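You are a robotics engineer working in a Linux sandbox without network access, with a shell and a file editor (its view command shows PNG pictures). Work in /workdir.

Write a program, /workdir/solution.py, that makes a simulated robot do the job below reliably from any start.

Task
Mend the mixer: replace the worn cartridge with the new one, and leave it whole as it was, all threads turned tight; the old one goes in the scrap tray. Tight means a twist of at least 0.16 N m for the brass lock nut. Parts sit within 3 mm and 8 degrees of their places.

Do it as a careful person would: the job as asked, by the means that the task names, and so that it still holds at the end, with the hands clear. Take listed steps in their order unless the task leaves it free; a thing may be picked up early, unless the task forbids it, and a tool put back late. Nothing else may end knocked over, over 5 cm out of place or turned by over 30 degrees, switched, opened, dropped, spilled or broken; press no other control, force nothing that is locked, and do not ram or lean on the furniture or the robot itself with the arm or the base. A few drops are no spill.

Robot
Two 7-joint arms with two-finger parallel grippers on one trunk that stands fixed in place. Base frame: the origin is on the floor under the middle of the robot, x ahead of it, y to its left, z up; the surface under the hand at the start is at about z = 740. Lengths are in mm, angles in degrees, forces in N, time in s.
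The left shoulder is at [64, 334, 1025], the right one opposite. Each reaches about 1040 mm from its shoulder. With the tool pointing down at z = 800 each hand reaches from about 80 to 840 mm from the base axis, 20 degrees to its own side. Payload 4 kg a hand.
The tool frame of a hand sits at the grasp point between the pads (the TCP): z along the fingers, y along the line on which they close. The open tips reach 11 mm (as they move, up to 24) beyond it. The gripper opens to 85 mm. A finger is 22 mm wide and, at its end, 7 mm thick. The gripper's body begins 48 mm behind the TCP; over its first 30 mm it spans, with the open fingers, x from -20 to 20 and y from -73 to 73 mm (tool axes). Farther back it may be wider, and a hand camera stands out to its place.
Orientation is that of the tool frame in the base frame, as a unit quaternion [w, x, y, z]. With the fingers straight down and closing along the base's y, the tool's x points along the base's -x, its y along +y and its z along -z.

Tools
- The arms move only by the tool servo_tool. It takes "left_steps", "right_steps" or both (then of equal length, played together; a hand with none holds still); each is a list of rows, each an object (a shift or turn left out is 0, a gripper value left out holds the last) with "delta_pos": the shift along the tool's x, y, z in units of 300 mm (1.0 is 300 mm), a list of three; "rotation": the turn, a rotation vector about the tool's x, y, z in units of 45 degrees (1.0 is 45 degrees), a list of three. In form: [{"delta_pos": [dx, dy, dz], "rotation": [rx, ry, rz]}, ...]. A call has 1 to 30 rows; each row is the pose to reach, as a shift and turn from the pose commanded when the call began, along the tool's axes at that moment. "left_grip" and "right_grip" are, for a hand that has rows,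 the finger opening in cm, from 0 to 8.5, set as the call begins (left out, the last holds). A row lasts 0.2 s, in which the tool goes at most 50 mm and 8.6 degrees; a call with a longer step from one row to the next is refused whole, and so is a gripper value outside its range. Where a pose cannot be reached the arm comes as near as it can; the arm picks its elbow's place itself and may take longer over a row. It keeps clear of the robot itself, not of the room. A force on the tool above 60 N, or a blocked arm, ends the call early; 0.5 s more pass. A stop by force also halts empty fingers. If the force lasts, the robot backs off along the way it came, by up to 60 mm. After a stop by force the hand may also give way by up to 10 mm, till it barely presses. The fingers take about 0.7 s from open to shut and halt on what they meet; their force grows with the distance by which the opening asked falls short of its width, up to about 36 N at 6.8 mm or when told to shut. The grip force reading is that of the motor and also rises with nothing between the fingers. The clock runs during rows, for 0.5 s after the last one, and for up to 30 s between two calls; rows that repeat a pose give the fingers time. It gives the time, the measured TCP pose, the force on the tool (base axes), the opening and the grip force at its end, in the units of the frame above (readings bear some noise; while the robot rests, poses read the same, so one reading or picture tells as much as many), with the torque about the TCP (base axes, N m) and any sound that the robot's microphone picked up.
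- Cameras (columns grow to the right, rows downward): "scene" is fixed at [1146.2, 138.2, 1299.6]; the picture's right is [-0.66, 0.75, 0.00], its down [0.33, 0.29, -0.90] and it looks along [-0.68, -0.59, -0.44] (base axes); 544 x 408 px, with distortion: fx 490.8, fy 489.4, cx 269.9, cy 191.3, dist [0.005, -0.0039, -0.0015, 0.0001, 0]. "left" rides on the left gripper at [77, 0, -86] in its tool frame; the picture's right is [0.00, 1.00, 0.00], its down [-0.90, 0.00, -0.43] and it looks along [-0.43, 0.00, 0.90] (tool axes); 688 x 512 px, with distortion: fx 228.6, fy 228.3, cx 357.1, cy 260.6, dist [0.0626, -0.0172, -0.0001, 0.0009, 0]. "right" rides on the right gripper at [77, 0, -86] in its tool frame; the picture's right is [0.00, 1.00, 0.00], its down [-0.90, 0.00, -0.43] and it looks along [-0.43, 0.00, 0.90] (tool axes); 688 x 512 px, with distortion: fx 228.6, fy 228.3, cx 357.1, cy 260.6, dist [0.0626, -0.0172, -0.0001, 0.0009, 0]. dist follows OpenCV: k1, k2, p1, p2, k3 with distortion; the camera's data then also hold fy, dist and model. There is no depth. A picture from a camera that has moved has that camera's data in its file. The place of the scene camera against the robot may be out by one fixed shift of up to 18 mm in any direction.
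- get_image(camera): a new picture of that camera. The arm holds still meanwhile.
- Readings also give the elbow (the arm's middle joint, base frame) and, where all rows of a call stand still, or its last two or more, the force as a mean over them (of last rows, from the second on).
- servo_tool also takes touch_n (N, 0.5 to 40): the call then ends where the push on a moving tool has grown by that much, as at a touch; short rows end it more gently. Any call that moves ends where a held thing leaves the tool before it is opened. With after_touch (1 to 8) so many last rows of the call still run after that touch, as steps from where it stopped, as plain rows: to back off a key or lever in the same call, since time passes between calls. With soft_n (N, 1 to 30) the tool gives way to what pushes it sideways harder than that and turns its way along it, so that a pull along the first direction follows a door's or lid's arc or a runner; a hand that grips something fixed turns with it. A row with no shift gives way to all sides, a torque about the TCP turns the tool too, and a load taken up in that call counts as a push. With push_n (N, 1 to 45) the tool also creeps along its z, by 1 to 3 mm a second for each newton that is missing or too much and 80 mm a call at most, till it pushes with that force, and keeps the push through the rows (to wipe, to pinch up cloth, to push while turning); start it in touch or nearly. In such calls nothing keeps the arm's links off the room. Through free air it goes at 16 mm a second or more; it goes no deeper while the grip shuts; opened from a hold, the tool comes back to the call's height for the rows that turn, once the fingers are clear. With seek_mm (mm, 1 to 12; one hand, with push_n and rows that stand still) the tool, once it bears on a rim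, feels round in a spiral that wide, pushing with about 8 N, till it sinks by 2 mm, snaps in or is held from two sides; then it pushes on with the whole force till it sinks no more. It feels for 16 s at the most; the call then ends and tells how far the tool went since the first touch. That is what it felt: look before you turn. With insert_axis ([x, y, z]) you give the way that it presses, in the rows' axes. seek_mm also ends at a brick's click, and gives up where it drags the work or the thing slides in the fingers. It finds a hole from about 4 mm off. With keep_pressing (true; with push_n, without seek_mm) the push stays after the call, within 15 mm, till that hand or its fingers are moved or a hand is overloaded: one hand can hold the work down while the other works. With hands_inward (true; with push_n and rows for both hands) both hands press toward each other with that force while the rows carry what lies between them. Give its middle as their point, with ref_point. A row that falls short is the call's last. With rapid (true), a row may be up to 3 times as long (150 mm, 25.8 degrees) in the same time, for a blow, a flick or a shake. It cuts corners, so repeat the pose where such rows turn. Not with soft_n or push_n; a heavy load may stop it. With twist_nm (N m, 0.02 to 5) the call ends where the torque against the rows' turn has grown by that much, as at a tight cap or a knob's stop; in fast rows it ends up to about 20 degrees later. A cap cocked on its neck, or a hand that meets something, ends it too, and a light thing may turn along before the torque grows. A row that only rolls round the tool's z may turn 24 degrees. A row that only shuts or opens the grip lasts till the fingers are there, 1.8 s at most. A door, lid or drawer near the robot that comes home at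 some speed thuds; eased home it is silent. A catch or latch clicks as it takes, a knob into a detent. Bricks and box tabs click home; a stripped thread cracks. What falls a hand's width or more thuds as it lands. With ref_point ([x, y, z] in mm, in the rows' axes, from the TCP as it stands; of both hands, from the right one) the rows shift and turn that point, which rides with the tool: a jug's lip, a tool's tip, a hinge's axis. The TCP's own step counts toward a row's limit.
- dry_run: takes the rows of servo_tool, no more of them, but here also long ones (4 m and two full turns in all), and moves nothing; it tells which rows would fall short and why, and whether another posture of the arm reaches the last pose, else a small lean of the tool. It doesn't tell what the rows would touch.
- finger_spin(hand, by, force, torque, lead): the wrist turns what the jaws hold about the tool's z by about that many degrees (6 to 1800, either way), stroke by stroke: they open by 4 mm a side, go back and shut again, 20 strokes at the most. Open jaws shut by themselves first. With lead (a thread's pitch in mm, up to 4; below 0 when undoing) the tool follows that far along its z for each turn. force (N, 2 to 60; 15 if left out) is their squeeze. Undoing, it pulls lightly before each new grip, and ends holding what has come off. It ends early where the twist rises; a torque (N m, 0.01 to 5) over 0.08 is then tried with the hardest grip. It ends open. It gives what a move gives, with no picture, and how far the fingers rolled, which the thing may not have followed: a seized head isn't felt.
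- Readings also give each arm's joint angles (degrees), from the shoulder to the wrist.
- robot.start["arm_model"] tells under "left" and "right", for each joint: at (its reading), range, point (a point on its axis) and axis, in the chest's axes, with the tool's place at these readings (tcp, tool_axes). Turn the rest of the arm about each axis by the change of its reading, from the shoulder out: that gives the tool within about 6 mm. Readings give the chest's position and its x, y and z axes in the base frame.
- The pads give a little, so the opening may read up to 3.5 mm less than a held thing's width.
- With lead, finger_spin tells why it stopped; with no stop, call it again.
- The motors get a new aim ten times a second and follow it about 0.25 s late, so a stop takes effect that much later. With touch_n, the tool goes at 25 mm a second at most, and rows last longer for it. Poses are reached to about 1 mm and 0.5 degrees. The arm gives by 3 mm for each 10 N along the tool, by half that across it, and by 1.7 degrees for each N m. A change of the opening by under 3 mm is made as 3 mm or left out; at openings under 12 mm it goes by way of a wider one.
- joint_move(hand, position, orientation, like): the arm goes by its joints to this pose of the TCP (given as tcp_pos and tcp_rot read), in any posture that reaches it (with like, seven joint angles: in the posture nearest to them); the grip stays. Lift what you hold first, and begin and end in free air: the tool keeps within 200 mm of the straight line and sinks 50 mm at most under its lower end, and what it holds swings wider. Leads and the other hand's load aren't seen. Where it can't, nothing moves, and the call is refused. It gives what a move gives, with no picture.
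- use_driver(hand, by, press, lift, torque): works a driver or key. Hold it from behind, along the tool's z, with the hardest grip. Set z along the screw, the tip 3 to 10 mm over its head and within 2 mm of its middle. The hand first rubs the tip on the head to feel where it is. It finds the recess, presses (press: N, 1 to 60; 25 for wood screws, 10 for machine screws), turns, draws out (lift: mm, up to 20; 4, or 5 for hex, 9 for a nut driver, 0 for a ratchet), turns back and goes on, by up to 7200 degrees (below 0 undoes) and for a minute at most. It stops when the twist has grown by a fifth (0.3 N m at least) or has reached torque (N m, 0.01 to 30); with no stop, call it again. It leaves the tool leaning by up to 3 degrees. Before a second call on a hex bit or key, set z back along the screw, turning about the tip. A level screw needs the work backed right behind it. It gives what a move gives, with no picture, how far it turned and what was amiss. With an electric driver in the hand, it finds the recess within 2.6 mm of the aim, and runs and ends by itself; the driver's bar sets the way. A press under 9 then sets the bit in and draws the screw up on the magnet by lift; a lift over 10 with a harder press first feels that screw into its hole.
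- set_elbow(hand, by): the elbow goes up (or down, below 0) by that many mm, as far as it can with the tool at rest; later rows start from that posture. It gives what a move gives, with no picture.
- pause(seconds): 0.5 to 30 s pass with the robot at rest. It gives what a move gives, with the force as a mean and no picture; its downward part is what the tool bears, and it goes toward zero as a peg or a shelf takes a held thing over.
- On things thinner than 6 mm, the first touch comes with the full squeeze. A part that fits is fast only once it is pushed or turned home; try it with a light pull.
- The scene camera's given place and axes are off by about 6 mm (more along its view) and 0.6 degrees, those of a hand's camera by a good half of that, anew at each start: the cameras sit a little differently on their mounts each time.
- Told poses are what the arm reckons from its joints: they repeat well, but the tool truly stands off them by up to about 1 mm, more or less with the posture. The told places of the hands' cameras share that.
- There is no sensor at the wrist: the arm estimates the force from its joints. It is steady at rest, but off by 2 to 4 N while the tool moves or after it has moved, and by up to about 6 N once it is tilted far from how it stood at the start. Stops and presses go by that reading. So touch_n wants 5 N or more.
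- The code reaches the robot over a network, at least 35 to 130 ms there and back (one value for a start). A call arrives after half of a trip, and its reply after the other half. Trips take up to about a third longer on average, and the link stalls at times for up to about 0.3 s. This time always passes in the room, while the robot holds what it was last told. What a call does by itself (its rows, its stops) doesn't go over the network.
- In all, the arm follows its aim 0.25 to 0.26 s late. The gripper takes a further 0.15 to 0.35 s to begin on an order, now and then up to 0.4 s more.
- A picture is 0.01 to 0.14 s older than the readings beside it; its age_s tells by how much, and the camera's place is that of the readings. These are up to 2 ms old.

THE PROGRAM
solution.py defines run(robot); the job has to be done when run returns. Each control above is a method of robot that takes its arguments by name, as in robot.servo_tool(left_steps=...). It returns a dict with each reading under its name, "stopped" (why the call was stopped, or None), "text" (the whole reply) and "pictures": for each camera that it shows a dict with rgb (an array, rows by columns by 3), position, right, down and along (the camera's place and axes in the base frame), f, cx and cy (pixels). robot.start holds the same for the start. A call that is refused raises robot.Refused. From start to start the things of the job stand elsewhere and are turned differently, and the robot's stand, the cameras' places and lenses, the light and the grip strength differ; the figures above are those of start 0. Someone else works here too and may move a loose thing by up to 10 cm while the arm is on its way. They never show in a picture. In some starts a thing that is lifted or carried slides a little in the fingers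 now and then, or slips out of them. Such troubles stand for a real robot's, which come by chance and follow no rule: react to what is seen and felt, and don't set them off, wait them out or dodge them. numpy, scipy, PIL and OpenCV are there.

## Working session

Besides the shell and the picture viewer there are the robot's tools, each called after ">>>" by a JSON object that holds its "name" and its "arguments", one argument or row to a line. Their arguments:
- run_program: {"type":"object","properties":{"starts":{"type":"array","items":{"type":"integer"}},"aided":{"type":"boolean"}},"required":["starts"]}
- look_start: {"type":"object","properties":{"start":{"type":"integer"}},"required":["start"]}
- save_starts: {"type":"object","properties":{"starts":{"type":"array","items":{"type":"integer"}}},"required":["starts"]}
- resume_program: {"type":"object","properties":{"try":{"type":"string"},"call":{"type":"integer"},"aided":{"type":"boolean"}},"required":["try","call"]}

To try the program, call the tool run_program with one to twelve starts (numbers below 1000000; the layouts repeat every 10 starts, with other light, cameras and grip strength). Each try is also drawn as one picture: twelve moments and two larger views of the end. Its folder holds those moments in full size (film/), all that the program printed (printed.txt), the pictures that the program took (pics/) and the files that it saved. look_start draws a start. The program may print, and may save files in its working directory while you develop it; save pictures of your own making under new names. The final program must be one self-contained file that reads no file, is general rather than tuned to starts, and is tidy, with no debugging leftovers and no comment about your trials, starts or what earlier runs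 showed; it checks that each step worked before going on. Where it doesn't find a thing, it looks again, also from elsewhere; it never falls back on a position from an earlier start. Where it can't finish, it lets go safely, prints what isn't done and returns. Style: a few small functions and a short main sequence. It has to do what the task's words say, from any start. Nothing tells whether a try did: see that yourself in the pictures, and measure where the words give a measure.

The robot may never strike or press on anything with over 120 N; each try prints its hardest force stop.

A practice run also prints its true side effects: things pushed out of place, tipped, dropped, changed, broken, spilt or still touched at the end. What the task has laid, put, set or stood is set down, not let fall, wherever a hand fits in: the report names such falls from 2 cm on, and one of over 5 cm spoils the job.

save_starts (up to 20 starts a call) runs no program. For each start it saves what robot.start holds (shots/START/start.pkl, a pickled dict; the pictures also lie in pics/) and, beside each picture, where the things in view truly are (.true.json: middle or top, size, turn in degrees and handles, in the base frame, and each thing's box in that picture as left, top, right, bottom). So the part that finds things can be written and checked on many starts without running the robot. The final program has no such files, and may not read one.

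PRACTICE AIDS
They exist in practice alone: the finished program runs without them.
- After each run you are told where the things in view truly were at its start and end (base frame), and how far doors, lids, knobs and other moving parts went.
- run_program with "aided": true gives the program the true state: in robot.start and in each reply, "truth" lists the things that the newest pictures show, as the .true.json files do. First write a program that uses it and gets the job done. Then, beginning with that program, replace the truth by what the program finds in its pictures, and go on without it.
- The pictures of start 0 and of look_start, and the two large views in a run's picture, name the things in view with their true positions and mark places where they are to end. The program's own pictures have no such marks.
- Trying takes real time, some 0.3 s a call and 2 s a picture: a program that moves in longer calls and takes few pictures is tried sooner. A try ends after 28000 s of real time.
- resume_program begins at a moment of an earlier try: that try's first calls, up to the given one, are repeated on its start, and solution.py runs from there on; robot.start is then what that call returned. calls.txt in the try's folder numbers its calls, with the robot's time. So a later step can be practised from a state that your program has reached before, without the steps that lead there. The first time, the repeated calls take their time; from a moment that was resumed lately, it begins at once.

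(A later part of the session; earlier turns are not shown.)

```bash
cd /workdir; cat dev/part1.py
```

```text
"""Replaces the cartridge of a mixer tap.

Lengths are in mm, angles in degrees. The pose of a thing is [x, y, z of its foot, yaw, pitch].
The yaw of a hand is the direction away from its camera; its fingers close across that direction.
"""
from collections import namedtuple

import cv2
import numpy as np
from scipy.optimize import least_squares
from scipy.spatial.transform import Rotation

BOARD = 751     # the board's top as expected; a touch on the tap corrects it
TRAVEL = 227    # the TCP's height over the board at which whatever it holds clears the tap
TIPS = 24       # how far the fingertips reach below the TCP
WRIST = 309     # the wrist's height over the TCP
REACH = 726     # from the shoulder to the wrist
TWIST = 32, 328  # the yaws that a wrist allows, counted from the direction in which its arm reaches
STROKE = TWIST[1] - TWIST[0]
PITCH = 2       # of the lock nut's thread
THREAD = 1440   # how far the lock nut turns between loose and home
TIGHT = 0.3     # the twist that the lock nut is given, in N m


class Stuck(Exception):
    """A step did not work, and there is no way left to make it good."""


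class Mishap(Stuck):
    """A step did not work, but it can be tried again."""


def wrap(angle):
    return (angle + 180) % 360 - 180


def unit(angle):
    return np.array([np.cos(np.radians(angle)), np.sin(np.radians(angle))])


def heading(vector):
    return np.degrees(np.arctan2(vector[1], vector[0]))


def apart(a, b):
    return np.linalg.norm(np.subtract(a[:2], b[:2]))


def ramp(value, low, high):
    return np.clip((value - low) / (high - low), 0, 1)


# ---------------------------------------------------------------- Seeing

def arc(radius, height, angles):
    """Points on a level circle, each followed by its normal."""
    x, y = unit(np.asarray(angles))
    return np.c_[radius * x, radius * y, height + 0 * x, x, y, 0 * x]


def circles(*sizes, count=16):
    return np.vstack([arc(radius, height, np.arange(count) * 360 / count) for radius, height in sizes])


def flanks(radius, low, high, count):
    """The two upright outlines of a cylinder."""
    return np.vstack([arc(radius, height, [-100, 100]) for height in np.linspace(low, high, count)])


def line(start, end, height, count):
    x, y = unit(heading(np.subtract(end, start)) + 90)
    return np.c_[np.linspace(start, end, count), np.tile([height, x, y, 0], (count, 1))]


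def box(x, y, height):
    return np.vstack([line((15 - x, side * y), (x - 15, side * y), height, 20) for side in (1, -1)] +
                     [line((side * x, 15 - y), (side * x, y - 15), height, 20) for side in (1, -1)])


# hold: the TCP's height over the foot of a gripped part; seat: that foot's height over the board once fitted.
# edges: outlines for an exact fit; rings, marks: shades that tell where the thing is and how it is turned.
# A thing without marks is round, and counts as turned so that its x points away from the camera.
Thing = namedtuple('Thing', 'name width height hold seat edges rings marks', defaults=[()])

FAR = np.linspace(-80, 80, 24)
NEAR = FAR + 180
DOT = np.vstack([circles((7.6, 25), count=48), line((-6, 0), (6, 0), 25, 12)])
CARTRIDGE = np.vstack([arc(3.7, 91, FAR[::2]), arc(4.3, 73, NEAR[::2]), arc(11, 71, FAR), arc(16.6, 0, NEAR),
                       flanks(4.5, 76, 88, 6), flanks(11.2, 58, 69, 6), flanks(17.4, 5, 40, 12)])
STEM = circles((2, 78), (2, 84), (2, 90), count=4)
COLLAR = np.vstack([arc(17.5, 48, NEAR[4:-4:2]), arc(11, 63, NEAR[4:-4:2])])
BODY = np.vstack([arc(17.5, height, NEAR[2:-2:3]) for height in (15, 30)])

LEVER = Thing('lever', 42, 25, 26, 151,
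              np.vstack([DOT, circles((18.3, 24.5), count=48)] + [line((25, y), (90, y), 25, 25) for y in (-7, 7)]),
              [('red or blue', circles((3, 25), (6, 25))), ('metal', circles((9.5, 25), (16, 25)))],
              [('red', line((-4, -4), (4, -4), 25, 4)), ('blue', line((-4, 4), (4, 4), 25, 4)),
               ('metal', line((25, 0), (85, 0), 25, 12))])
SHROUD = Thing('shroud', 53, 48, 40, 102,
               np.vstack([circles((12, 47.5), count=48), arc(25, 46, FAR), arc(26.7, -0.5, NEAR)]),
               [('metal', circles((14, 47), (22, 46))), ('shaded', circles((10, 47))), ('blue', circles((30, 46)))])
NUT = Thing('lock nut', 48, 42, 38, 103,
            np.vstack([circles((11.5, 42), count=48), arc(22.3, 42, FAR), arc(23.6, 0, NEAR)]),
            [('brass or glare', circles((13.5, 42), (20.5, 42))), ('shaded', circles((9, 42)))])
RING = Thing('thrust ring', 35, 9, 25, 132,
             np.vstack([arc(11, 8, NEAR), arc(17.5, 10, FAR), arc(12, 0, FAR), arc(17.5, 0, NEAR)]),
             [('white', circles((12.5, 9), (16, 9))), ('blue', circles((4, 9))), ('not white', circles((23, 9)))])
NEW = Thing('new cartridge', 35, 91, 67, 76, CARTRIDGE,
            [('vivid', COLLAR), ('vivid', BODY), ('not blue', STEM)])
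WORN = Thing('worn cartridge', 35, 91, 67, 76, CARTRIDGE,
             [('brown', COLLAR), ('brown', BODY), ('brass or glare', STEM), ('red or blue', flanks(24, 5, 30, 4))])
TRAY = Thing('scrap tray', 156, 25, 0, 0, None,
             [('red', circles((20, 10), (40, 20), (55, 25))), ('not red', circles((68, 25), (82, 25)))],
             [('red', box(51, 51, 25)), ('not red', box(60, 60, 25))])
PLATE = Thing('tap', 230, 10, 0, 0, box(95, 65, 10),
              [('plain', circles((55, 10))), ('blue', circles((120, 10), count=24))],
              [('plain', box(89, 59, 10)), ('blue', box(102, 72, 10))])
LOOSE = LEVER, SHROUD, NUT, RING, NEW, WORN, TRAY

# Things that are not round, as cylinders: (distance along the thing, radius, height).
OUTLINES = {LEVER.name: [(0, 21, 25), (40, 10, 25), (65, 10, 25), (90, 10, 25)],
            PLATE.name: [(0, 30, 176), (-40, 75, 10), (40, 75, 10), *[(u, 14, 116) for u in range(40, 170, 20)]]}


def placed(points, poses):
    """The points of a thing at each of several poses."""
    x, y, z = points.T[:3]
    (cos_yaw, sin_yaw), (cos_pitch, sin_pitch) = unit(poses[:, 3:4]), unit(poses[:, 4:5])
    x, z = x * cos_pitch + z * sin_pitch, z * cos_pitch - x * sin_pitch
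    return np.dstack([x * cos_yaw - y * sin_yaw, x * sin_yaw + y * cos_yaw, z]) + poses[:, None, :3]


def shades(logs):
    """How well each pixel fits each named shade, from 0 to 1."""
    red, green, blue = np.moveaxis(logs, 2, 0)
    is_blue, is_red = ramp(blue - red, 0.1, 0.25), ramp(red - green, 0.2, 0.4) * ramp(blue - green, -0.5, -0.3)
    plain = (1 - is_blue) * ramp(blue - red, -0.45, -0.3)
    board = is_blue >= min(0.9, is_blue.max())
    level, vivid = (value - np.median(value[board]) for value in (green, blue - green))
    brass = ramp(green - blue, 0.3, 0.6) * ramp(red - green, 0.05, 0.15)
    white = plain * ramp(level, 0.1, 0.35)
    return {'blue': is_blue, 'red': is_red, 'not red': 1 - is_red, 'plain': plain, 'white': white,
            'red or blue': np.maximum(is_red, is_blue), 'vivid': ramp(vivid, 0.06, 0.16), 'not blue': 1 - is_blue,
            'brown': ramp(red - blue, 0.1, 0.3) * ramp(green - blue, 0, 0.1) * (1 - brass),
            'brass or glare': np.maximum(brass, ramp(green, 5.35, 5.5) * (1 - is_blue)),
            'shaded': 1 - ramp(level, -0.4, 0), 'metal': plain * ramp(level, -0.5, -0.2), 'not white': 1 - white}


def discs(thing, pose):
    """Upright cylinders [x, y, radius, top] that cover a thing."""
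    own = np.array(OUTLINES.get(thing.name, [(0, thing.width / 2, thing.height)]), float)
    return np.c_[pose[:2] + own[:, :1] * unit(pose[3]), own[:, 1], pose[2] + own[:, 2]]


def gaps(ours, theirs):
    """The gap between each of our cylinders and each of theirs."""
    return np.linalg.norm(ours[..., None, :2] - theirs[:, :2], axis=-1) - ours[..., None, 2] - theirs[:, 2]


class View:
    """A picture with its camera, in which things can be searched for and measured."""

    def __init__(self, picture, mount=np.zeros(6)):
        self.picture = picture
        self.lens = np.array([[picture['f'], 0, picture['cx']],
                              [0, picture.get('fy', picture['f']), picture['cy']], [0, 0, 1]])
        rgb = cv2.undistort(picture['rgb'].astype(np.float32), self.lens, np.array(picture.get('dist', [0.] * 5)))
        self.logs = np.log(cv2.GaussianBlur(rgb, (0, 0), 0.7) + 15)
        self.shades = {name: np.pad(shade, 1) for name, shade in shades(self.logs).items()}
        self.remount(mount)

    def remount(self, mount):
        """Corrects the camera's told place by a shift and a turn along its own axes."""
        axes = np.array([self.picture[axis] for axis in ('right', 'down', 'along')])
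        self.place = self.picture['position'] + mount[:3] @ axes
        self.axes = Rotation.from_rotvec(mount[3:], degrees=True).as_matrix() @ axes
        return self

    def pixels(self, points):
        seen = (points - self.place) @ (self.lens @ self.axes).T
        return seen[..., :2] / np.maximum(seen[..., 2:], 1)

    def match(self, patches, poses):
        """How well the shades of a thing fit the picture at each pose, from 0 to 1."""
        score = np.ones(len(poses))
        for name, points in patches:
            shade = self.shades[name]
            at = np.clip(self.pixels(placed(points, poses)) + 1.5, 0, np.array(shade.shape[::-1]) - 1).astype(int)
            score *= shade[at[..., 1], at[..., 0]].mean(axis=1) ** (1 / len(patches))
        return score

    def search(self, thing, centre, radius, allowed=lambda poses: poses):
        """The best pose of a thing round a place and at that place's height, and its score."""
        steps = np.arange(-radius, radius + 1, max(thing.width / 30, 2))
        poses = np.array(np.meshgrid(centre[0] + steps, centre[1] + steps, centre[2], 0, 0)).reshape(5, -1).T
        poses = allowed(poses)
        if not thing.marks:
            poses[:, 3] = heading((poses[:, :3] - self.place).T)
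        poses = poses[np.argsort(self.match(thing.rings, poses))[-200:]]
        if thing.marks:
            poses = (poses[:, None] + np.outer(np.arange(0, 360, 3), [0, 0, 0, 1, 0])).reshape(-1, 5)
        score = self.match([*thing.rings, *thing.marks], poses)
        return poses[score.argmax()], score.max()

    def blue_patch(self, centre):
        """The rectangle (middle, size, yaw) round the broad blue area about a place."""
        steps = np.arange(-640, 641, 5)
        poses = np.array(np.meshgrid(centre[0] + steps, centre[1] + steps, centre[2], 0, 0)).reshape(5, -1).T
        blue = self.match([('blue', np.zeros((1, 3)))], poses).reshape(len(steps), -1) > 0.5
        broad = cv2.morphologyEx(blue.astype(np.uint8), cv2.MORPH_OPEN, cv2.getStructuringElement(cv2.MORPH_ELLIPSE, (11, 11)))
        if not broad.any():
            raise Stuck('the board was not found')
        return cv2.minAreaRect(poses[broad.ravel() > 0, :2].astype(np.float32))

    def contrast(self, edges, poses, gap):
        sides = [self.pixels(placed(edges[:, :3] + side * edges[:, 3:], poses)) for side in (gap, -gap)]
        a, b = (cv2.remap(self.logs, at.astype(np.float32), None, cv2.INTER_LINEAR) for at in sides)
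        return np.sqrt(np.linalg.norm(a - b, axis=2)).mean(axis=1)

    def fit(self, edges, pose, spread):
        """Moves a pose, by about the spread, until the edges lie on those of the picture."""
        random, cover = np.random.default_rng(0), np.diag(np.square(spread))
        for gap in np.geomspace(2, 0.6, 9):
            poses = random.multivariate_normal(pose, cover, 600)
            best = poses[np.argsort(self.contrast(edges, poses, gap))[-40:]]
            pose, cover = best.mean(axis=0), 2 * np.cov(best.T)
        return pose
```

```bash
cd /workdir; cat dev/part2.py; cat dev/debug.py; cat dev/build.sh
```

```text
# ---------------------------------------------------------------- Moving

def pointing_down(yaw):
    return Rotation.from_euler('z', yaw, degrees=True) * Rotation.from_quat([0, 1, 0, 0])


class Arm:
    """One arm, with its fingers kept pointing straight down."""

    def __init__(self, robot, hand):
        self.robot, self.hand, self.side = robot, hand, 1 if hand == 'left' else -1
        self.shoulder = np.add(robot.start['chest position'], robot.start['arm_model'][hand]['point'][1])
        self.mount, self.held, self.told = np.zeros(6), None, ''
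        self.read(robot.start)
        self.settle()

    def read(self, reply):
        self.place = np.array(reply[self.hand + '_tcp_pos'])
        self.turn = Rotation.from_quat(np.roll(reply[self.hand + '_tcp_rot'], -1))
        self.yaw = heading(self.turn.apply([-1, 0, 0]))
        self.opening, self.wrist = reply[self.hand + '_opening'], reply[self.hand + '_joint angles'][6]
        self.told += reply['text']
        return reply

    def settle(self, share=1.0):
        """Draws the commanded pose, which is only reckoned, toward the measured one."""
        if share == 1:
            self.aim, self.aim_turn = self.place, self.turn
        self.aim = self.aim + share * (self.place - self.aim)
        self.aim_turn = self.aim_turn * Rotation.from_rotvec(share * (self.aim_turn.inv() * self.turn).as_rotvec())
        self.aim_yaw = heading(self.aim_turn.apply([-1, 0, 0]))

    def azimuth(self, xy):
        return heading(xy[:2] - self.shoulder[:2])

    def twist(self, yaw, xy):
        return (yaw - self.azimuth(xy)) % 360

    def allows(self, yaw, xy):
        return TWIST[0] <= self.twist(yaw, xy) <= TWIST[1]

    def span(self, z):
        """How far from its shoulder the arm reaches at a height."""
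        return np.sqrt(REACH ** 2 - (z + WRIST - self.shoulder[2]) ** 2)

    def reaches(self, xy, z):
        return 280 < apart(xy, self.shoulder) <= self.span(z)

    def within(self, xy, z):
        """The nearest place that the arm reaches at a height."""
        return self.shoulder[:2] + unit(self.azimuth(xy)) * min(apart(xy, self.shoulder), self.span(z))

    def servo(self, rows, grip=None, **options):
        """Runs rows and tells why they were stopped, if they were."""
        options[self.hand + '_steps'] = rows
        if grip is not None:
            options[self.hand + '_grip'] = min(grip, 85) / 10
        stopped = self.read(self.robot.servo_tool(**options))['stopped']
        if stopped:
            self.settle()
        if self.held and (abs(self.opening - self.held.width) > 4 or 'left the tool' in (stopped or '')):
            self.settle()
            part, self.held = self.held, None
            raise Mishap(f'the {part.name} is not in the fingers')
        return stopped

    def turn_to(self, yaw, xy):
        """The turn to a yaw, the way round that the wrist allows."""
        short = wrap(yaw - self.aim_yaw)
        swing = wrap(self.azimuth(xy) - self.azimuth(self.aim))
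        rough = self.twist(yaw, xy) - (180 - self.side * self.wrist) + swing
        return short if abs(short) < 3 and abs(swing) < 10 else rough + wrap(short - rough)

    def move(self, xy=None, z=None, yaw=None, grip=None, step=35, touch=None):
        """Goes straight to a pose, by one step in each row; tells whether a touch ended the way."""
        goal = np.r_[self.aim[:2] if xy is None else xy[:2], self.aim[2] if z is None else z]
        yaw = self.aim_yaw if yaw is None else yaw
        for _ in range(8):
            turn, way = self.turn_to(yaw, goal), np.linalg.norm(goal - self.aim)
            if way < 0.5 and abs(turn) < 0.5 and grip is None:
                return False
            count = int(np.ceil(max(way / step, abs(turn) / 8, 1)))
            path = np.linspace([*self.aim, self.aim_yaw], [*goal, self.aim_yaw + turn], count + 1)[1:]
            path, back = path[:21 if abs(turn) > 170 else 29], self.aim_turn.inv()
            rows = [{'delta_pos': (back.apply(row[:3] - self.aim) / 300).tolist(),
                     'rotation': ((back * pointing_down(row[3])).as_rotvec(degrees=True) / 45).tolist()} for row in path]
            stopped = self.servo(rows + rows[-1:], grip, **({'touch_n': touch} if touch else {}))
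            if stopped and 'left the tool' in stopped:
                continue
            if stopped and touch:
                return True
            missed = np.linalg.norm(self.place - path[-1, :3])
            self.aim, self.aim_turn = path[-1, :3], pointing_down(path[-1, 3])
            self.settle(1 if stopped or missed > 2.5 else 0.3)
            if stopped or missed > 6:
                break
            if len(path) == count:
                return False
        raise Mishap(f'the {self.hand} hand did not get where it was sent')

    def roll(self, angle, rise=0.0, **options):
        """Turns the hand about its own axis; tells whether that was stopped."""
        shares = np.linspace(0, 1, int(abs(angle) / 24) + 2)[1:]
        stopped = self.servo([{'delta_pos': [0, 0, -rise * share / 300], 'rotation': [0, 0, -angle * share / 45]}
                              for share in shares], **options)
        if not stopped:
            self.aim, self.aim_yaw = self.aim + [0, 0, rise], self.aim_yaw + angle
            self.aim_turn = self.aim_turn * Rotation.from_euler('z', -angle, degrees=True)
        return bool(stopped)

    def feel(self, z):
        """Goes down until it touches; tells how far above the expected height that was."""
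        return self.place[2] - z if self.move(z=z - 12, step=4, touch=6.5) else -np.inf

    def insert(self, z):
        """Lowers the held part to a height, feeling for the way in if it meets a rim; tells whether it got there."""
        if self.feel(z) > 3.5:
            self.servo([{}] * 5, push_n=10, seek_mm=5)
            self.settle()
        return abs(self.place[2] - z) <= 3.5

    def press(self, force):
        self.servo([{}] * 10, push_n=force)
        self.servo([{'delta_pos': [0, 0, -45 / 300]}] * 2)
        self.settle()

    def grasp(self, part):
        self.held = part
        self.servo([{}], grip=0)

    def release(self, opening):
        self.held = None
        self.servo([{}], grip=opening)

    def look(self):
        return View(self.robot.get_image(camera=self.hand)['pictures'][self.hand], self.mount)

    def rest(self, by_joints=False):
        """Goes out of the other arm's way; by its joints, it also takes a posture far from their ends."""
        place, yaw = self.shoulder + [280, 120 * self.side, 85], 100 * self.side
        if not by_joints:
            return self.move(place, place[2], yaw, grip=85)
        posture = [-self.side * self.azimuth(place), 0, 0, 95, 0, 85, self.side * (180 - self.twist(yaw, place))]
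        self.read(self.robot.joint_move(hand=self.hand, position=place.tolist(), like=posture,
                                        orientation=np.roll(pointing_down(yaw).as_quat(), 1).tolist()))
        self.settle()

    def outline(self, pose, yaw, opening):
        """Cylinders [x, y, radius, bottom] that cover the hand at a pose."""
        own = np.array([(-77, 0, 32, 60), (0, 0, 45, 48)] + [
            (0, side * y, radius, bottom) for side in (1, -1)
            for y, radius, bottom in ((opening / 2 + 2, 11, -TIPS), (opening / 2 + 12, 14, 0), (53, 22, 25))])
        return np.c_[pose[:2] + own[:, :1] * unit(yaw) + own[:, 1:2] * unit(yaw + 90), own[:, 2], pose[2] + own[:, 3]]


# ---------------------------------------------------------------- The work place

class Bench:
    """Knows where the tap, the board and the loose things are, and takes the hands to them."""

    def __init__(self, robot):
        self.robot, self.arms = robot, [Arm(robot, 'left'), Arm(robot, 'right')]
        self.arm = self.main = self.arms[0]
        self.floor, self.board, self.places = BOARD, None, {}
        self.tap, self.offset = None, np.zeros(2)  # the offset leads from the foot plate's middle to the axis
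        self.thread = THREAD                       # how far the lock nut is screwed on
        self.lever_set = self.lever_turn = 0       # the lever's yaw against the tap, and against the hand

    def other(self, arm):
        return self.arms[arm is self.arms[0]]

    def switch(self, arm):
        if arm is not self.arm:
            self.rise()
            self.arm.rest()
        self.arm = arm

    def rise(self):
        z = max(self.floor + TRAVEL, self.arm.aim[2])
        self.arm.move(self.arm.within(self.arm.aim, z), z)

    def travel(self, xy, z, yaw, grip=None):
        """Takes the hand to a pose, over the top of everything unless it is nearly there."""
        arm, high = self.arm, max(z, self.floor + TRAVEL)
        if apart(xy, arm.aim) > 15 or abs(wrap(yaw - arm.aim_yaw)) > 20:
            self.rise()
            arm.move(arm.within(xy, high), high, yaw, grip)
            grip = None
        arm.move(arm.within(xy, z), z, yaw, grip)

    def survey(self):
        """Finds the tap, the board, the tray and the new cartridge, and chooses the arm that works on the tap."""
        for arm in self.arms:
            arm.rest(by_joints=True)
        views = [View(picture) for picture in self.robot.start['pictures'].values()]
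        for x, y in [(450, 250), (450, -250), (550, 0), (400, 550), (400, -550), (None, None)]:
            self.tap, score = max((view.search(PLATE, [550, 0, self.floor], 650) for view in views), key=lambda a: a[1])
            if score > 0.7 and self.overlook():
                break
            if x is None:
                raise Stuck('the tap was not found')
            self.switch(self.arms[y < 0])
            self.arm.move(np.array([x, y]), self.floor + 330, 180)
            views = [self.arm.look()]
        for thing in (TRAY, NEW):
            if thing.name not in self.places:
                self.locate(thing, self.arm)
        self.main = min(self.arms, key=lambda arm: (
            not arm.reaches(self.tap, self.floor + TRAVEL - 10),
            sum(not arm.reaches(pose, self.floor + 136) for pose in self.places.values()), apart(self.tap, arm.shoulder)))

    def overlook(self):
        """Looks at the whole board from high over the supposed tap; tells whether the tap is there."""
        self.switch(min(self.arms, key=lambda arm: apart(self.tap, arm.shoulder)))
        yaw = min(self.tap[3] + 90, self.tap[3] - 90, key=lambda a: abs(self.arm.twist(a, self.tap) - 180))
        self.travel(self.tap[:2] + 60 * unit(yaw), self.floor + 290, yaw)
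        view = self.arm.look()
        lever, score = view.search(LEVER, self.tap[:3] + [0, 0, LEVER.seat], 100)
        plate, plate_score = view.search(PLATE, [*lever[:2], self.floor], 8)
        if min(score, plate_score) < 0.7:
            return False
        self.tap = np.r_[lever[:2], self.floor, lever[3] + wrap(2 * (plate[3] - lever[3])) / 2, 0]
        self.board = view.blue_patch(self.tap)
        for thing in (TRAY, NEW):
            self.spot(view, thing, self.tap, 520)
        return True

    def margin(self, points):
        """How far points lie inside the board's edge."""
        centre, size, yaw = self.board
        offsets = (points[..., :2] - centre) @ np.c_[unit(yaw), unit(yaw + 90)]
        return np.min(np.divide(size, 2) - np.abs(offsets), axis=-1)

    def stance(self):
        """The yaw at which the hand works on the tap."""
        return self.tap[3] + (0 if self.main.allows(self.tap[3], self.tap) else 180)

    def calibrate(self):
        """Feels the tap's height, and finds how the camera sits on its mount from views of the lever's dot."""
        self.switch(self.main)
        arm = self.main
        self.travel(self.tap, self.floor + TRAVEL, self.stance())
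        arm.move(self.see_lever(arm.look()), grip=0)
        error = arm.feel(self.floor + LEVER.seat + LEVER.height + TIPS)
        if not np.isfinite(error):
            raise Stuck('the top of the tap was not felt')
        self.floor += error
        for pose in (self.tap, *self.places.values()):
            pose[2] = self.floor
        arm.move(z=self.floor + TRAVEL - 20)
        views, dots, inward = [], [], arm.azimuth(self.tap) + 180
        for twist, side, shift in ((70, 0, 0), (250, 0, 0), (250, 70, 50), (160, -70, 50), (70, 70, 50)):
            arm.move(self.tap[:2] + shift * unit(inward + side), self.floor + TRAVEL - 20, inward + 180 + twist, grip=85)
            views.append(arm.look())
            dots.append(views[-1].pixels(self.see_lever(views[-1], DOT)[:3] + [0, 0, LEVER.height]))

        def misses(guess):
            dot = np.r_[guess[6:], self.floor + LEVER.seat + LEVER.height]
            off = [view.remount(guess[:6]).pixels(dot) - seen for view, seen in zip(views, dots)]
            return np.r_[np.ravel(off) / 0.5, guess[:6] / [3, 3, 6, 0.35, 0.35, 0.35]]
        best = least_squares(misses, np.r_[arm.mount, self.tap[:2]])
        if np.abs(best.fun).max() > 5:
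            raise Stuck('the views of the tap do not agree')
        arm.mount, self.tap[:2] = best.x[:6], best.x[6:]

    def see_lever(self, view, edges=LEVER.edges):
        """The pose of the lever on the tap."""
        pose, score = view.search(LEVER, self.tap[:3] + [0, 0, LEVER.seat], 30)
        if score < 0.7:
            raise Mishap('the lever is not seen on the tap')
        return view.fit(edges, pose, [1.5, 1.5, 0, 3, 0])

    def view_tap(self, grip=None):
        """Looks at the tap from over its axis, and follows its foot plate if that has moved."""
        for _ in range(5):
            self.travel(self.tap, self.floor + TRAVEL, self.stance(), grip)
            view = self.arm.look()
            offset = np.r_[self.offset @ [unit(self.tap[3]), unit(self.tap[3] + 90)], 0, 0, 0]
            found = view.search(PLATE, self.tap, 150)[0]
            found[3] = self.tap[3] + wrap(2 * (found[3] - self.tap[3])) / 2
            plates = np.array([view.fit(PLATE.edges, self.tap - offset, [1.5, 1.5, 0, 1.5, 0]),
                               view.fit(PLATE.edges, found, [4, 4, 0, 2, 0])])
            plate = plates[np.argmax(view.contrast(PLATE.edges, plates, 1) * [1.1, 1])]
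            before, self.tap = self.tap, plate + offset
            if apart(before, self.tap) < 3 and abs(before[3] - plate[3]) < 4:
                return view
        raise Stuck('the tap is not seen clearly')

    def true_up(self, pose):
        """Takes the middle of a part on the tap as the tap's axis from now on."""
        self.offset = self.offset + np.array([unit(self.tap[3]), unit(self.tap[3] + 90)]) @ (pose[:2] - self.tap[:2])
        self.tap[:2] = pose[:2]

    def seat(self, part):
        """The height of a part's foot on the tap."""
        return self.floor + part.seat + (PITCH * (THREAD - self.thread) / 360 if part is NUT else 0)

    def on_tap(self, view, part):
        """Whether a part is seen in its place on the tap."""
        pose = np.r_[self.tap[:2], self.floor + part.seat, self.arm.yaw, 0]
        if part is LEVER:
< truncated lines 304-380 >
...me} was not found standing on the board within reach')
            if station is stations[0] and turn != 90:
                shunned.clear()
            if not self.arm.held and not self.arm.reaches(station, self.floor + TRAVEL):
                self.switch(min(self.arms, key=lambda one: apart(one.shoulder, station)))
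            self.travel(station, self.floor + TRAVEL + 20, self.tap[3] + (turn if self.arm.allows(self.tap[3] + turn, station) else 90))
            self.spot(self.arm.look(), thing, station, 450, shunned)

    def confirm(self, view, thing, guess):
        """Whether a thing stands right under the hand; its place is noted either way."""
        score = self.spot(view, thing, guess, 150)
        if score < 0.72 or apart(self.places[thing.name], guess) > 12:
            return False
        if thing is not TRAY:
            self.places[thing.name] = view.fit(thing.edges, self.places[thing.name], [2, 2, 0, 2 * (thing is LEVER), 0])
        return True

    def pick(self, part, arm):
        """Picks a part off the board."""
        pose = self.locate(part, arm)
        self.travel(pose, self.arm.aim[2], self.clear_yaw(part, pose))
        if self.arm.move(z=pose[2] + part.hold, step=5, touch=10):
            raise Mishap(f'the fingers met something on their way to the {part.name}')
        self.arm.grasp(part)
        self.arm.move(z=self.arm.aim[2] + 30, step=10)
        self.lever_turn = pose[3] - self.arm.yaw
        del self.places[part.name]

    def set_down(self, pose, yaw):
        """Stands the held part at a pose, and lets go only once it is borne; tells whether it was."""
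        arm, part = self.arm, self.arm.held
        self.travel(pose, pose[2] + part.hold + 30, yaw)
        if abs(arm.feel(pose[2] + part.hold)) > 18:
            return False
        self.places[part.name] = pose
        arm.release(part.width + 20)
        arm.move(z=pose[2] + part.height + 45, step=25)
        return True

    def park(self, shared=False):
        """Sets the held part down on a free spot of the board."""
        part, shunned = self.arm.held, []
        for _ in range(3):
            pose = self.free_spot(part, self.tap[3], shared, shunned)
            yaw = self.tap[3] - self.lever_turn if part is LEVER else self.clear_yaw(part, pose)
            if self.set_down(pose, yaw):
                return self.locate(part, self.arm)
            shunned.append(pose)
        raise Stuck(f'the {part.name} could not be set down')

    def use(self, arm):
        """Changes to an arm; a held part is passed on by way of the board."""
        part = self.arm.held
        if part and arm is not self.arm:
            self.park(shared=True)
            self.pick(part, arm)
        self.switch(arm)


# ---------------------------------------------------------------- The steps of the job

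def turn_nut(bench, angle):
    """Turns the lock nut by one stroke, with a new grip; tells whether a rising twist stopped that."""
    arm = bench.arm
    arm.release(NUT.width + 10)
    arm.move(bench.tap)
    arm.roll(TWIST[angle < 0] - arm.twist(arm.aim_yaw, arm.aim))
    arm.grasp(NUT)
    bench.thread = max(bench.thread - angle, 0)
    return arm.roll(angle, PITCH * angle / 360, twist_nm=0.5)


def unscrew(bench):
    """Undoes the lock nut until it follows a light pull."""
    arm = bench.arm
    for _ in range(12):
        if bench.thread > 0:
            turn_nut(bench, min(bench.thread + 60, STROKE))
        elif arm.move(z=arm.aim[2] + 10, step=2, touch=8):
            turn_nut(bench, -100)  # a nut that has caught on its thread's start only turns inward
        else:
            return
    raise Stuck('the lock nut does not come off')


def screw_home(bench):
    """Runs the lock nut down in long strokes, then tightens it by feel."""
    arm = bench.arm
    while bench.thread < THREAD - STROKE:
        if turn_nut(bench, -STROKE):
            unscrew(bench)
            raise Mishap('the lock nut did not take its thread')
    arm.held, bench.thread = None, THREAD
    for _ in range(4):
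        reply = arm.read(bench.robot.finger_spin(hand=arm.hand, by=900, lead=PITCH, force=20, torque=TIGHT))
        arm.settle()
        if 'torque asked' in (reply['stopped'] or '') and reply.get('fingers rolled', 0) < 20:
            return
    raise Stuck('the lock nut does not get tight')


def press_shroud(bench):
    """Presses on the shroud's top with the fingertips until it snaps in."""
    arm, top = bench.arm, bench.floor + SHROUD.seat + SHROUD.height + TIPS
    for force in (32, 38, 44):
        if 'snap' in arm.told:
            return
        arm.move(bench.tap, top + 30, step=20)
        arm.move(grip=28)
        arm.move(z=top + 8)
        if abs(arm.feel(top)) > 5:
            raise Mishap('the shroud is not felt in its place')
        arm.press(force)
    if 'snap' not in arm.told:
        raise Stuck('the shroud does not snap in')


def lift_off(bench, part):
    """Takes a part off the tap; tells whether it was there."""
    bench.switch(bench.main)
    arm, view = bench.arm, bench.view_tap(part.width + 20)
    if part is LEVER and not bench.on_tap(view, part):
        return False
    if part is LEVER:
        bench.lever_turn = bench.see_lever(view)[3] - arm.yaw
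    if part is SHROUD and bench.on_tap(view, part):
        bench.true_up(view.fit(part.edges, np.r_[bench.tap[:2], bench.floor + part.seat, arm.yaw, 0], [1.5, 1.5, 0, 0, 0]))
    arm.move(bench.tap, bench.floor + TRAVEL - 20)
    if arm.move(z=bench.seat(part) + part.hold, step=5, touch=10):
        raise Mishap(f'the fingers met something on their way to the {part.name}')
    try:
        arm.grasp(part)
    except Mishap:
        arm.release(part.width + 20)
        return False
    if part is NUT:
        unscrew(bench)
    arm.move(bench.tap, bench.floor + TRAVEL, step=10)
    return True


def take(bench, part):
    """Gets a part into a hand, from the tap or from the board."""
    if not bench.arm.held and (part.name in bench.places or not lift_off(bench, part)):
        bench.pick(part, bench.main)


def take_off(bench, part):
    take(bench, part)
    bench.park()


def scrap(bench, part):
    take(bench, part)
    for _ in range(3):
        pose = bench.locate(TRAY, bench.arm) + [0, 0, 4, 0, 0]
        if bench.set_down(pose, bench.arm.aim_yaw):
            break
    if bench.arm.held or apart(bench.locate(part, bench.arm), pose) > 30:
        raise Mishap(f'the {part.name} is not in the tray')


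def put_on(bench, part):
    """Puts a part in its place on the tap and makes it fast."""
    take(bench, part)
    bench.use(bench.main)
    arm, view = bench.arm, bench.view_tap()
    guess = np.r_[arm.place - [0, 0, part.hold + 2], arm.yaw + (bench.lever_turn if part is LEVER else 0), 0]
    held = view.fit(part.edges, guess, [0, 0, 4, 2 * (part is LEVER), 0])
    seat = bench.seat(part) + arm.place[2] - held[2]
    arm.move(bench.tap, yaw=arm.yaw + (wrap(bench.tap[3] + bench.lever_set - held[3]) if part is LEVER else 0))
    arm.told = ''
    if not arm.insert(seat):
        if part is NUT:
            unscrew(bench)
        bench.park()
        raise Mishap(f'the {part.name} did not go to its seat')
    if part is NUT:
        screw_home(bench)
    else:
        arm.release(part.width + 20)
    if part is SHROUD:
        press_shroud(bench)
    arm.move(z=bench.floor + TRAVEL, step=25)
    view = bench.view_tap(85)
    if not bench.on_tap(view, part):
        raise Mishap(f'the {part.name} is not seen in its place')
    if part is LEVER and abs(wrap(bench.see_lever(view)[3] - bench.tap[3] - bench.lever_set)) > 4:
        raise Mishap('the lever is not turned as it was')


def prepare(bench, _):
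    bench.survey()
    bench.calibrate()
    lever = bench.see_lever(bench.view_tap())
    bench.true_up(lever)
    bench.lever_set = lever[3] - bench.tap[3]


def attempt(bench, step, part):
    """Does a step, again after each mishap."""
    for tries_left in range(5, -1, -1):
        try:
            return step(bench, part)
        except Mishap as mishap:
            if not tries_left:
                raise
            print(f'Trying again: {mishap}.')
            if not bench.arm.held:
                bench.arm.release(max(bench.arm.opening, part.width + 20))
            bench.arm.move(z=min(bench.arm.aim[2] + 60, bench.floor + TRAVEL), step=10)


def withdraw(bench):
    """Sets down what is still held and takes the hand away."""
    if bench.arm.held:
        bench.park()
    bench.switch(bench.other(bench.arm))


def run(robot):
    bench = Bench(robot)
    steps = [(prepare, PLATE), *[(take_off, part) for part in (LEVER, SHROUD, NUT, RING)], (scrap, WORN),
             *[(put_on, part) for part in (NEW, RING, NUT, SHROUD, LEVER)]]
    try:
        while steps:
            attempt(bench, *steps[0])
            steps.pop(0)
        print('The mixer is mended.')
    except (Stuck, robot.Refused) as reason:
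        print(f'Stopped: {reason}. Not done:', ', '.join(f'{step.__name__} {part.name}' for step, part in steps))
    try:
        withdraw(bench)
    except (Stuck, robot.Refused) as reason:
        print(f'The hand could not withdraw: {reason}.')


# ================================================================ DEV ONLY
import pickle, time, sys
np.set_printoptions(precision=1, suppress=True, linewidth=170)
TRUTH, COUNT, NOW, LAST, CALLS = {}, [0], [0.], [None], [0]
NAMES = {'lever': 'tap lever', 'shroud': 'chrome shroud', 'lock nut': 'brass lock nut'}

def _note(r):
    for t in r.get('truth') or []:
        if 'centre' in t and 'size' in t:
            old = TRUTH.get(t['name'])
            if old is None or np.abs(np.subtract(old['centre'], t['centre'])).max() > 1.5 or abs(old['tilt'] - t['tilt']) > 1:
                print('        TRUE', t['name'], t['centre'], 'yaw', t['yaw'], 'tilt', t['tilt'], t['foot_top_z'])
            TRUTH[t['name']] = t

def _true(thing):
    t = TRUTH.get(NAMES.get(thing.name, thing.name))
    if t is None: return None
    c = np.array(t['centre'][:2])
    return np.r_[c + 38 * unit(t['yaw']) if thing is LEVER else c, t['foot_top_z'][0], t['yaw'] + 180, t['tilt']]

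class Proxy:
    def __init__(s, robot): s.robot, s.start, s.Refused = robot, robot.start, robot.Refused; LAST[0] = robot.start
    def __getattr__(s, name):
        def call(**kw):
            CALLS[0] += 1; r = getattr(s.robot, name)(**kw)
            hand = kw.get('hand') or kw.get('camera') or ('left' if 'left_steps' in kw else 'right')
            if name != 'get_image': NOW[0] = r['time']; LAST[0] = r
            if name == 'get_image':
                _note(r); r0 = r; COUNT[0] += 1; p = r['pictures'][hand]
                f = sys._getframe(2); tag = f.f_code.co_name + '_' + f.f_back.f_code.co_name
                nm = 'v%03d_%s' % (COUNT[0], tag)
                cv2.imwrite(nm + '.png', p['rgb'][:, :, ::-1])
                h = hand if hand != 'scene' else 'left'; r = LAST[0]
                pickle.dump(dict({k: v for k, v in p.items() if k != 'rgb'}, tcp=np.array(r[h + '_tcp_pos']), q=np.roll(r[h + '_tcp_rot'], -1), hand=hand, opening=r[h + '_opening'], truth=dict(TRUTH)), open(nm + '.pkl', 'wb'))
                print(f'[{r["time"]:.1f}] look {nm}')
                return r0
            g = lambda k: r[hand + '_' + k]
            yaw = heading(Rotation.from_quat(np.roll(g('tcp_rot'), -1)).apply([-1, 0, 0]))
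            extra = [l[:140] for l in r['text'].split('\n') if l and not l.startswith(('stopped', 'left_', 'right_', 'chest', 'time', 'pictures', 'left joints', 'right joints'))]
            opts = {k: v for k, v in kw.items() if 'steps' not in k and k not in ('hand', 'position', 'orientation', 'like')}
            f, st = sys._getframe(1), []
            while f and f.f_code.co_name != 'attempt' and len(st) < 5:
                if f.f_code.co_name not in ('servo', 'move'): st.append(f.f_code.co_name)
                f = f.f_back
            print(f"[{r['time']:.1f}] {'<'.join(st[:2])} {hand[0]} {np.array(g('tcp_pos'))} yaw {yaw:.1f} F {np.array(g('wrist_force'))} T {g('torque')[2]:.2f} open {g('opening')} J {np.round(g('joint angles')).astype(int)} {opts or ''} {'STOP ' + r['stopped'].replace('stopped in ', '').replace('the force on the tool changed by as much as was asked; the commanded', 'TOUCH|').split('|')[0][:260] if r['stopped'] else ''} {extra or ''}")
            return r
        return call

def _log(cls, name, fmt):
    old = getattr(cls, name)
    def new(self, *a, **k):
        t = time.process_time(); r = old(self, *a, **k)
        print('      .', name, fmt(self, r, *a, **k), '(%.1fs)' % (time.process_time() - t) if time.process_time() - t > 1 else ''); return r
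    setattr(cls, name, new)

def _err(thing, pose):
    t = _true(thing)
    return '' if t is None else f'ERR {pose[:3] - t[:3]} tilt {t[4]}' + (f' yaw {wrap(pose[3] - t[3]):.1f}' if thing is LEVER else '')
def _fit(v, r, edges, pose, spread):
    th = [t for t in (*LOOSE, PLATE) if t.edges is edges]
    return f"{th[0].name if th else 'dot'} {r} from {np.array(pose)} c {v.contrast(edges, r[None], 1)[0]:.2f} " + min([_err(t, r) for t in th] or [''], key=len)
_log(View, 'search', lambda v, r, thing, c, rad, *a: f'{thing.name} r{rad} {r[0]} {r[1]:.2f} {_err(thing, r[0])}')
_log(View, 'fit', _fit)
_log(View, 'blue_patch', lambda v, r, *a: r)
_log(Bench, 'calibrate', lambda b, r: f'mount {np.round(b.arm.mount * 10)}/10 tap {b.tap} floor {b.floor:.1f}')
_log(Bench, 'true_up', lambda b, r, p: f'tap {b.tap} offset {b.offset}')
_log(Bench, 'on_tap', lambda b, r, v, part: f'{part.name} {r} {v.match(part.rings[:1], (b.tap + [0, 0, part.seat, 0, 0])[None])[0]:.2f}')
_log(Bench, 'free_spot', lambda b, r, part, *a: f'{part.name} {r}')
_log(Arm, 'feel', lambda a, r, z: f'{r:.1f}')
_attempt, _run, STEP = attempt, run, [0]
RESUME = None
def attempt(bench, step, part):
    STEP[0] += 1
    if RESUME:
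        k = int(RESUME[-6:-4])
        if STEP[0] < k: return
        if STEP[0] == k:
            b, arms, which, truth = pickle.load(open('/workdir/runs/' + RESUME, 'rb'))
            vars(bench).update(b); bench.arm, bench.main = [bench.arms[i] for i in which]; TRUTH.update(truth)
            for a, m in zip(bench.arms, arms): a.mount = m
    pickle.dump(({k: v for k, v in vars(bench).items() if k not in ('robot', 'arms', 'arm', 'main')}, [a.mount for a in bench.arms],
                 [bench.arms.index(a) for a in (bench.arm, bench.main)], TRUTH), open('state%02d.pkl' % STEP[0], 'wb'))
    print(f'=== [{NOW[0]:.0f}] step {STEP[0]} after call {CALLS[0]}:', step.__name__, part.name); return _attempt(bench, step, part)
def run(robot):
    _note(robot.start); _run(Proxy(robot)); print(' ' * 2600)
#!/bin/bash
cd /workdir
if [ "$1" = final ]; then cat dev/part1.py dev/part2.py > solution.py; else cat dev/part1.py dev/part2.py dev/debug.py > solution.py; fi
python -m pyflakes solution.py 2>/dev/null; python -c "import ast;ast.parse(open('solution.py').read())"; wc -l solution.py
```

```bash
cd /workdir; sed -n 300,385p dev/part2.py; cat dev/sum.py dev/show.sh dev/mont.py dev/ed.py
```

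```text
    def on_tap(self, view, part):
        """Whether a part is seen in its place on the tap."""
        pose = np.r_[self.tap[:2], self.floor + part.seat, self.arm.yaw, 0]
        if part is LEVER:
            return view.search(LEVER, pose, 4)[1] > 0.8
        return view.match(part.rings[:1], pose[None])[0] > (0.35 if part is RING else 0.65)

    def spot(self, view, thing, centre, radius, shunned=()):
        """Searches a view for a thing on the board, notes where it seems to be, and returns its score."""
        others = [place for name, place in self.places.items() if name != thing.name and TRAY.name not in (name, thing.name)]

        def allowed(poses):
            away = [np.linalg.norm(poses[:, :2] - place[:2], axis=1) > 30 for place in (self.tap, *others, *shunned)]
            return poses[np.all([self.margin(poses) > -25, *away], axis=0)]
        pose, score = view.search(thing, [*centre[:2], self.places.get(thing.name, self.tap)[2]], radius, allowed)
        if score > 0.6:
            self.places[thing.name] = pose
        else:
            self.places.pop(thing.name, None)
        return score

    def obstacles(self, but):
        others = [discs(thing, self.places[thing.name]) for thing in LOOSE if thing.name in self.places and thing is not but]
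        return np.vstack([discs(PLATE, self.tap), *others])

    def clear_yaw(self, part, pose):
        """The yaw that leaves the hand most room when it holds a part at a pose."""
        arm, things = self.arm, self.obstacles(but=part)

        def worth(yaw):
            hand = arm.outline(pose[:3] + [0, 0, part.hold], yaw, part.width + 20)
            room = gaps(hand, things)[hand[:, 3:] < things[:, 3] + 8].min(initial=20)
            askew = abs(wrap(2 * (yaw - self.tap[3]))) / 2
            return room - askew / 15 - abs(arm.turn_to(yaw, pose)) / 100
        yaws = pose[3] + np.r_[-30:31:15, 150:211:15] if part is LEVER else self.tap[3] + np.arange(0, 360, 15)
        return max((yaw for yaw in yaws if arm.allows(yaw, pose)), key=worth)

    def free_spot(self, part, yaw, shared=False, shunned=()):
        """A pose on the board near the tap with room for a part and the hand; if shared, for either hand."""
        steps = np.arange(-450, 451, 10)
        spots = self.tap[:2] + np.array(np.meshgrid(steps, steps)).reshape(2, -1).T
        ours = discs(part, np.array([0, 0, 0, yaw])) + np.c_[spots, 0 * spots][:, None]
        things = np.vstack([self.obstacles(but=part), *[discs(part, pose) for pose in shunned]])
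        lack = (np.where(things[:, 3] > self.floor + 60, 75, 30) - gaps(ours, things)).max(axis=(1, 2)).clip(0)
        ours_reaches, other_reaches = (np.array([arm.reaches(spot, self.floor + TRAVEL) for spot in spots])
                                       for arm in (self.arm, self.other(self.arm)))
        fits = ((self.margin(ours) - ours[..., 2]).min(axis=1) > 12) & (lack < 20) & ours_reaches & (other_reaches | (not shared))
        if not fits.any():
            raise Stuck(f'there is no room for the {part.name}')
        cost = np.linalg.norm(spots - self.tap[:2], axis=1) + 15 * lack + 60 * other_reaches
        return np.r_[spots[fits][cost[fits].argmin()], self.floor, yaw, 0]

    def hover(self, thing, arm):
        """Takes a hand over a thing's last known place: the given hand if it reaches, else the other."""
        pose, held = self.places[thing.name], self.arm.held
        z = pose[2] + thing.height + (held.hold + 28 if held else 45)
        arm = arm if arm.reaches(pose, z) else self.other(arm)
        if not arm.reaches(pose, z):
            return False
        self.use(arm)
        part = thing if thing is not TRAY else WORN
        self.travel(pose, z, self.clear_yaw(part, pose), None if held else part.width + 22)
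        return True

    def locate(self, thing, arm):
        """Finds a thing on the board and makes sure of it from close by; ends with a hand over it."""
        centre, size, yaw = self.board
        stations = [centre + share * max(size) * unit(yaw + 90 * (size[1] > size[0])) for share in (0, -0.3, 0.3)]
        shunned = []
        for station, turn in [(station, turn) for turn in (90, 0, 180) for station in stations] + [(None, None)]:
            for _ in range(4):
                if thing.name not in self.places or not self.hover(thing, arm):
                    break
                view, guess = self.arm.look(), self.places[thing.name]
                if self.confirm(view, thing, guess):
                    return self.places[thing.name]
                if thing.name in self.places and apart(self.places[thing.name], guess) < 12:
                    shunned.append(guess)
                    self.spot(view, thing, guess, 150, shunned)
            if station is None:
                raise Stuck(f'the {thing.name} was not found standing on the board within reach')
            if station is stations[0] and turn != 90:
                shunned.clear()
            if not self.arm.held and not self.arm.reaches(station, self.floor + TRAVEL):
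                self.switch(min(self.arms, key=lambda one: apart(one.shoulder, station)))
            self.travel(station, self.floor + TRAVEL + 20, self.tap[3] + (turn if self.arm.allows(self.tap[3] + turn, station) else 90))
import sys,glob,re
for pat in sys.argv[1:]:
  for f in sorted(glob.glob('/workdir/runs/'+pat+'*/printed.txt')):
    L=open(f).read().split('\n'); print('##',f.split('/')[-2], [l[8:70] for l in L if 'calibrate mount' in l], L[-3][:7] if len(L)>3 else '')
    step=''; feels=[]; ontap=[]
    for i,l in enumerate(L):
        if l.startswith('==='): step=l.split(': ')[1]
        if l.startswith(('Trying','Stopped','The ','Trace')) or 'Error' in l or 'seek_mm' in l or 'left the tool' in l or 'thud' in l or 'crack' in l or ('STOP' in l and 'TOUCH' not in l and 'torque asked' not in l) or 'reach' in l:
            print('   ',step,'|',re.sub(r' J \[[^]]*\]','',l)[:190])
        m=re.match(r' *\. feel (\S+)',l)
        if m: feels.append(m.group(1))
        m=re.match(r' *\. on_tap (.*) (\S+) (\S+) ',l)
        if m and 'lever' not in l: ontap.append(m.group(1).split()[-1][:4]+m.group(3))
        m=re.match(r' *\. search (.*) r150 \[.*?\] (\S+) ERR',l)
        if m and float(m.group(2))<0.8: print('    low',step,l[:120])
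    print('    feel',' '.join(feels),'| on',' '.join(ontap),'| spin',re.findall(r'rolled: (\S+?)\'','\n'.join(L)))
#!/bin/bash
# show.sh run [from-pattern] : compact log
f=$(ls -d /workdir/runs/$1*/printed.txt); sed -n "/${2:-.}/,\$p" $f | sed 's/ J \[[^]]*\]//' | grep -v -E "${3:-travel<|rise<|search tap|fit tap|release<|^$}" | cut -c1-${4:-260}
import sys,cv2,numpy as np
# mont.py out cols scale [x0,y0,x1,y1|-] files
out,cols,sc,crop=sys.argv[1],int(sys.argv[2]),float(sys.argv[3]),sys.argv[4]
ims=[]
for f in sys.argv[5:]:
    im=cv2.imread(f)
    if crop!='-':
        x0,y0,x1,y1=map(int,crop.split(',')); im=im[y0:y1,x0:x1]
    im=cv2.resize(im,None,fx=sc,fy=sc,interpolation=cv2.INTER_CUBIC if sc>1 else cv2.INTER_AREA)
    cv2.putText(im,'/'.join(f.split('/')[-2:])[:-4],(4,14),0,0.45,(0,255,255),1)
    ims.append(im)
H=max(i.shape[0] for i in ims);W=max(i.shape[1] for i in ims)
o=np.zeros((H*((len(ims)+cols-1)//cols),W*cols,3),np.uint8)
for k,i in enumerate(ims): o[k//cols*H:k//cols*H+i.shape[0],k%cols*W:k%cols*W+i.shape[1]]=i
cv2.imwrite(out,o)
class Ed:
    def __init__(s,p): s.p='/workdir/dev/'+p; s.s=open(s.p).read()
    def __call__(s,a,b):
        assert s.s.count(a)==1,(s.s.count(a),a); s.s=s.s.replace(a,b); open(s.p,'w').write(s.s)
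    def between(s,a,b,new):
        assert s.s.count(a)==1,(s.s.count(a),a); i=s.s.index(a); j=s.s.index(b,i+1); s.s=s.s[:i]+new+s.s[j:]; open(s.p,'w').write(s.s)
```

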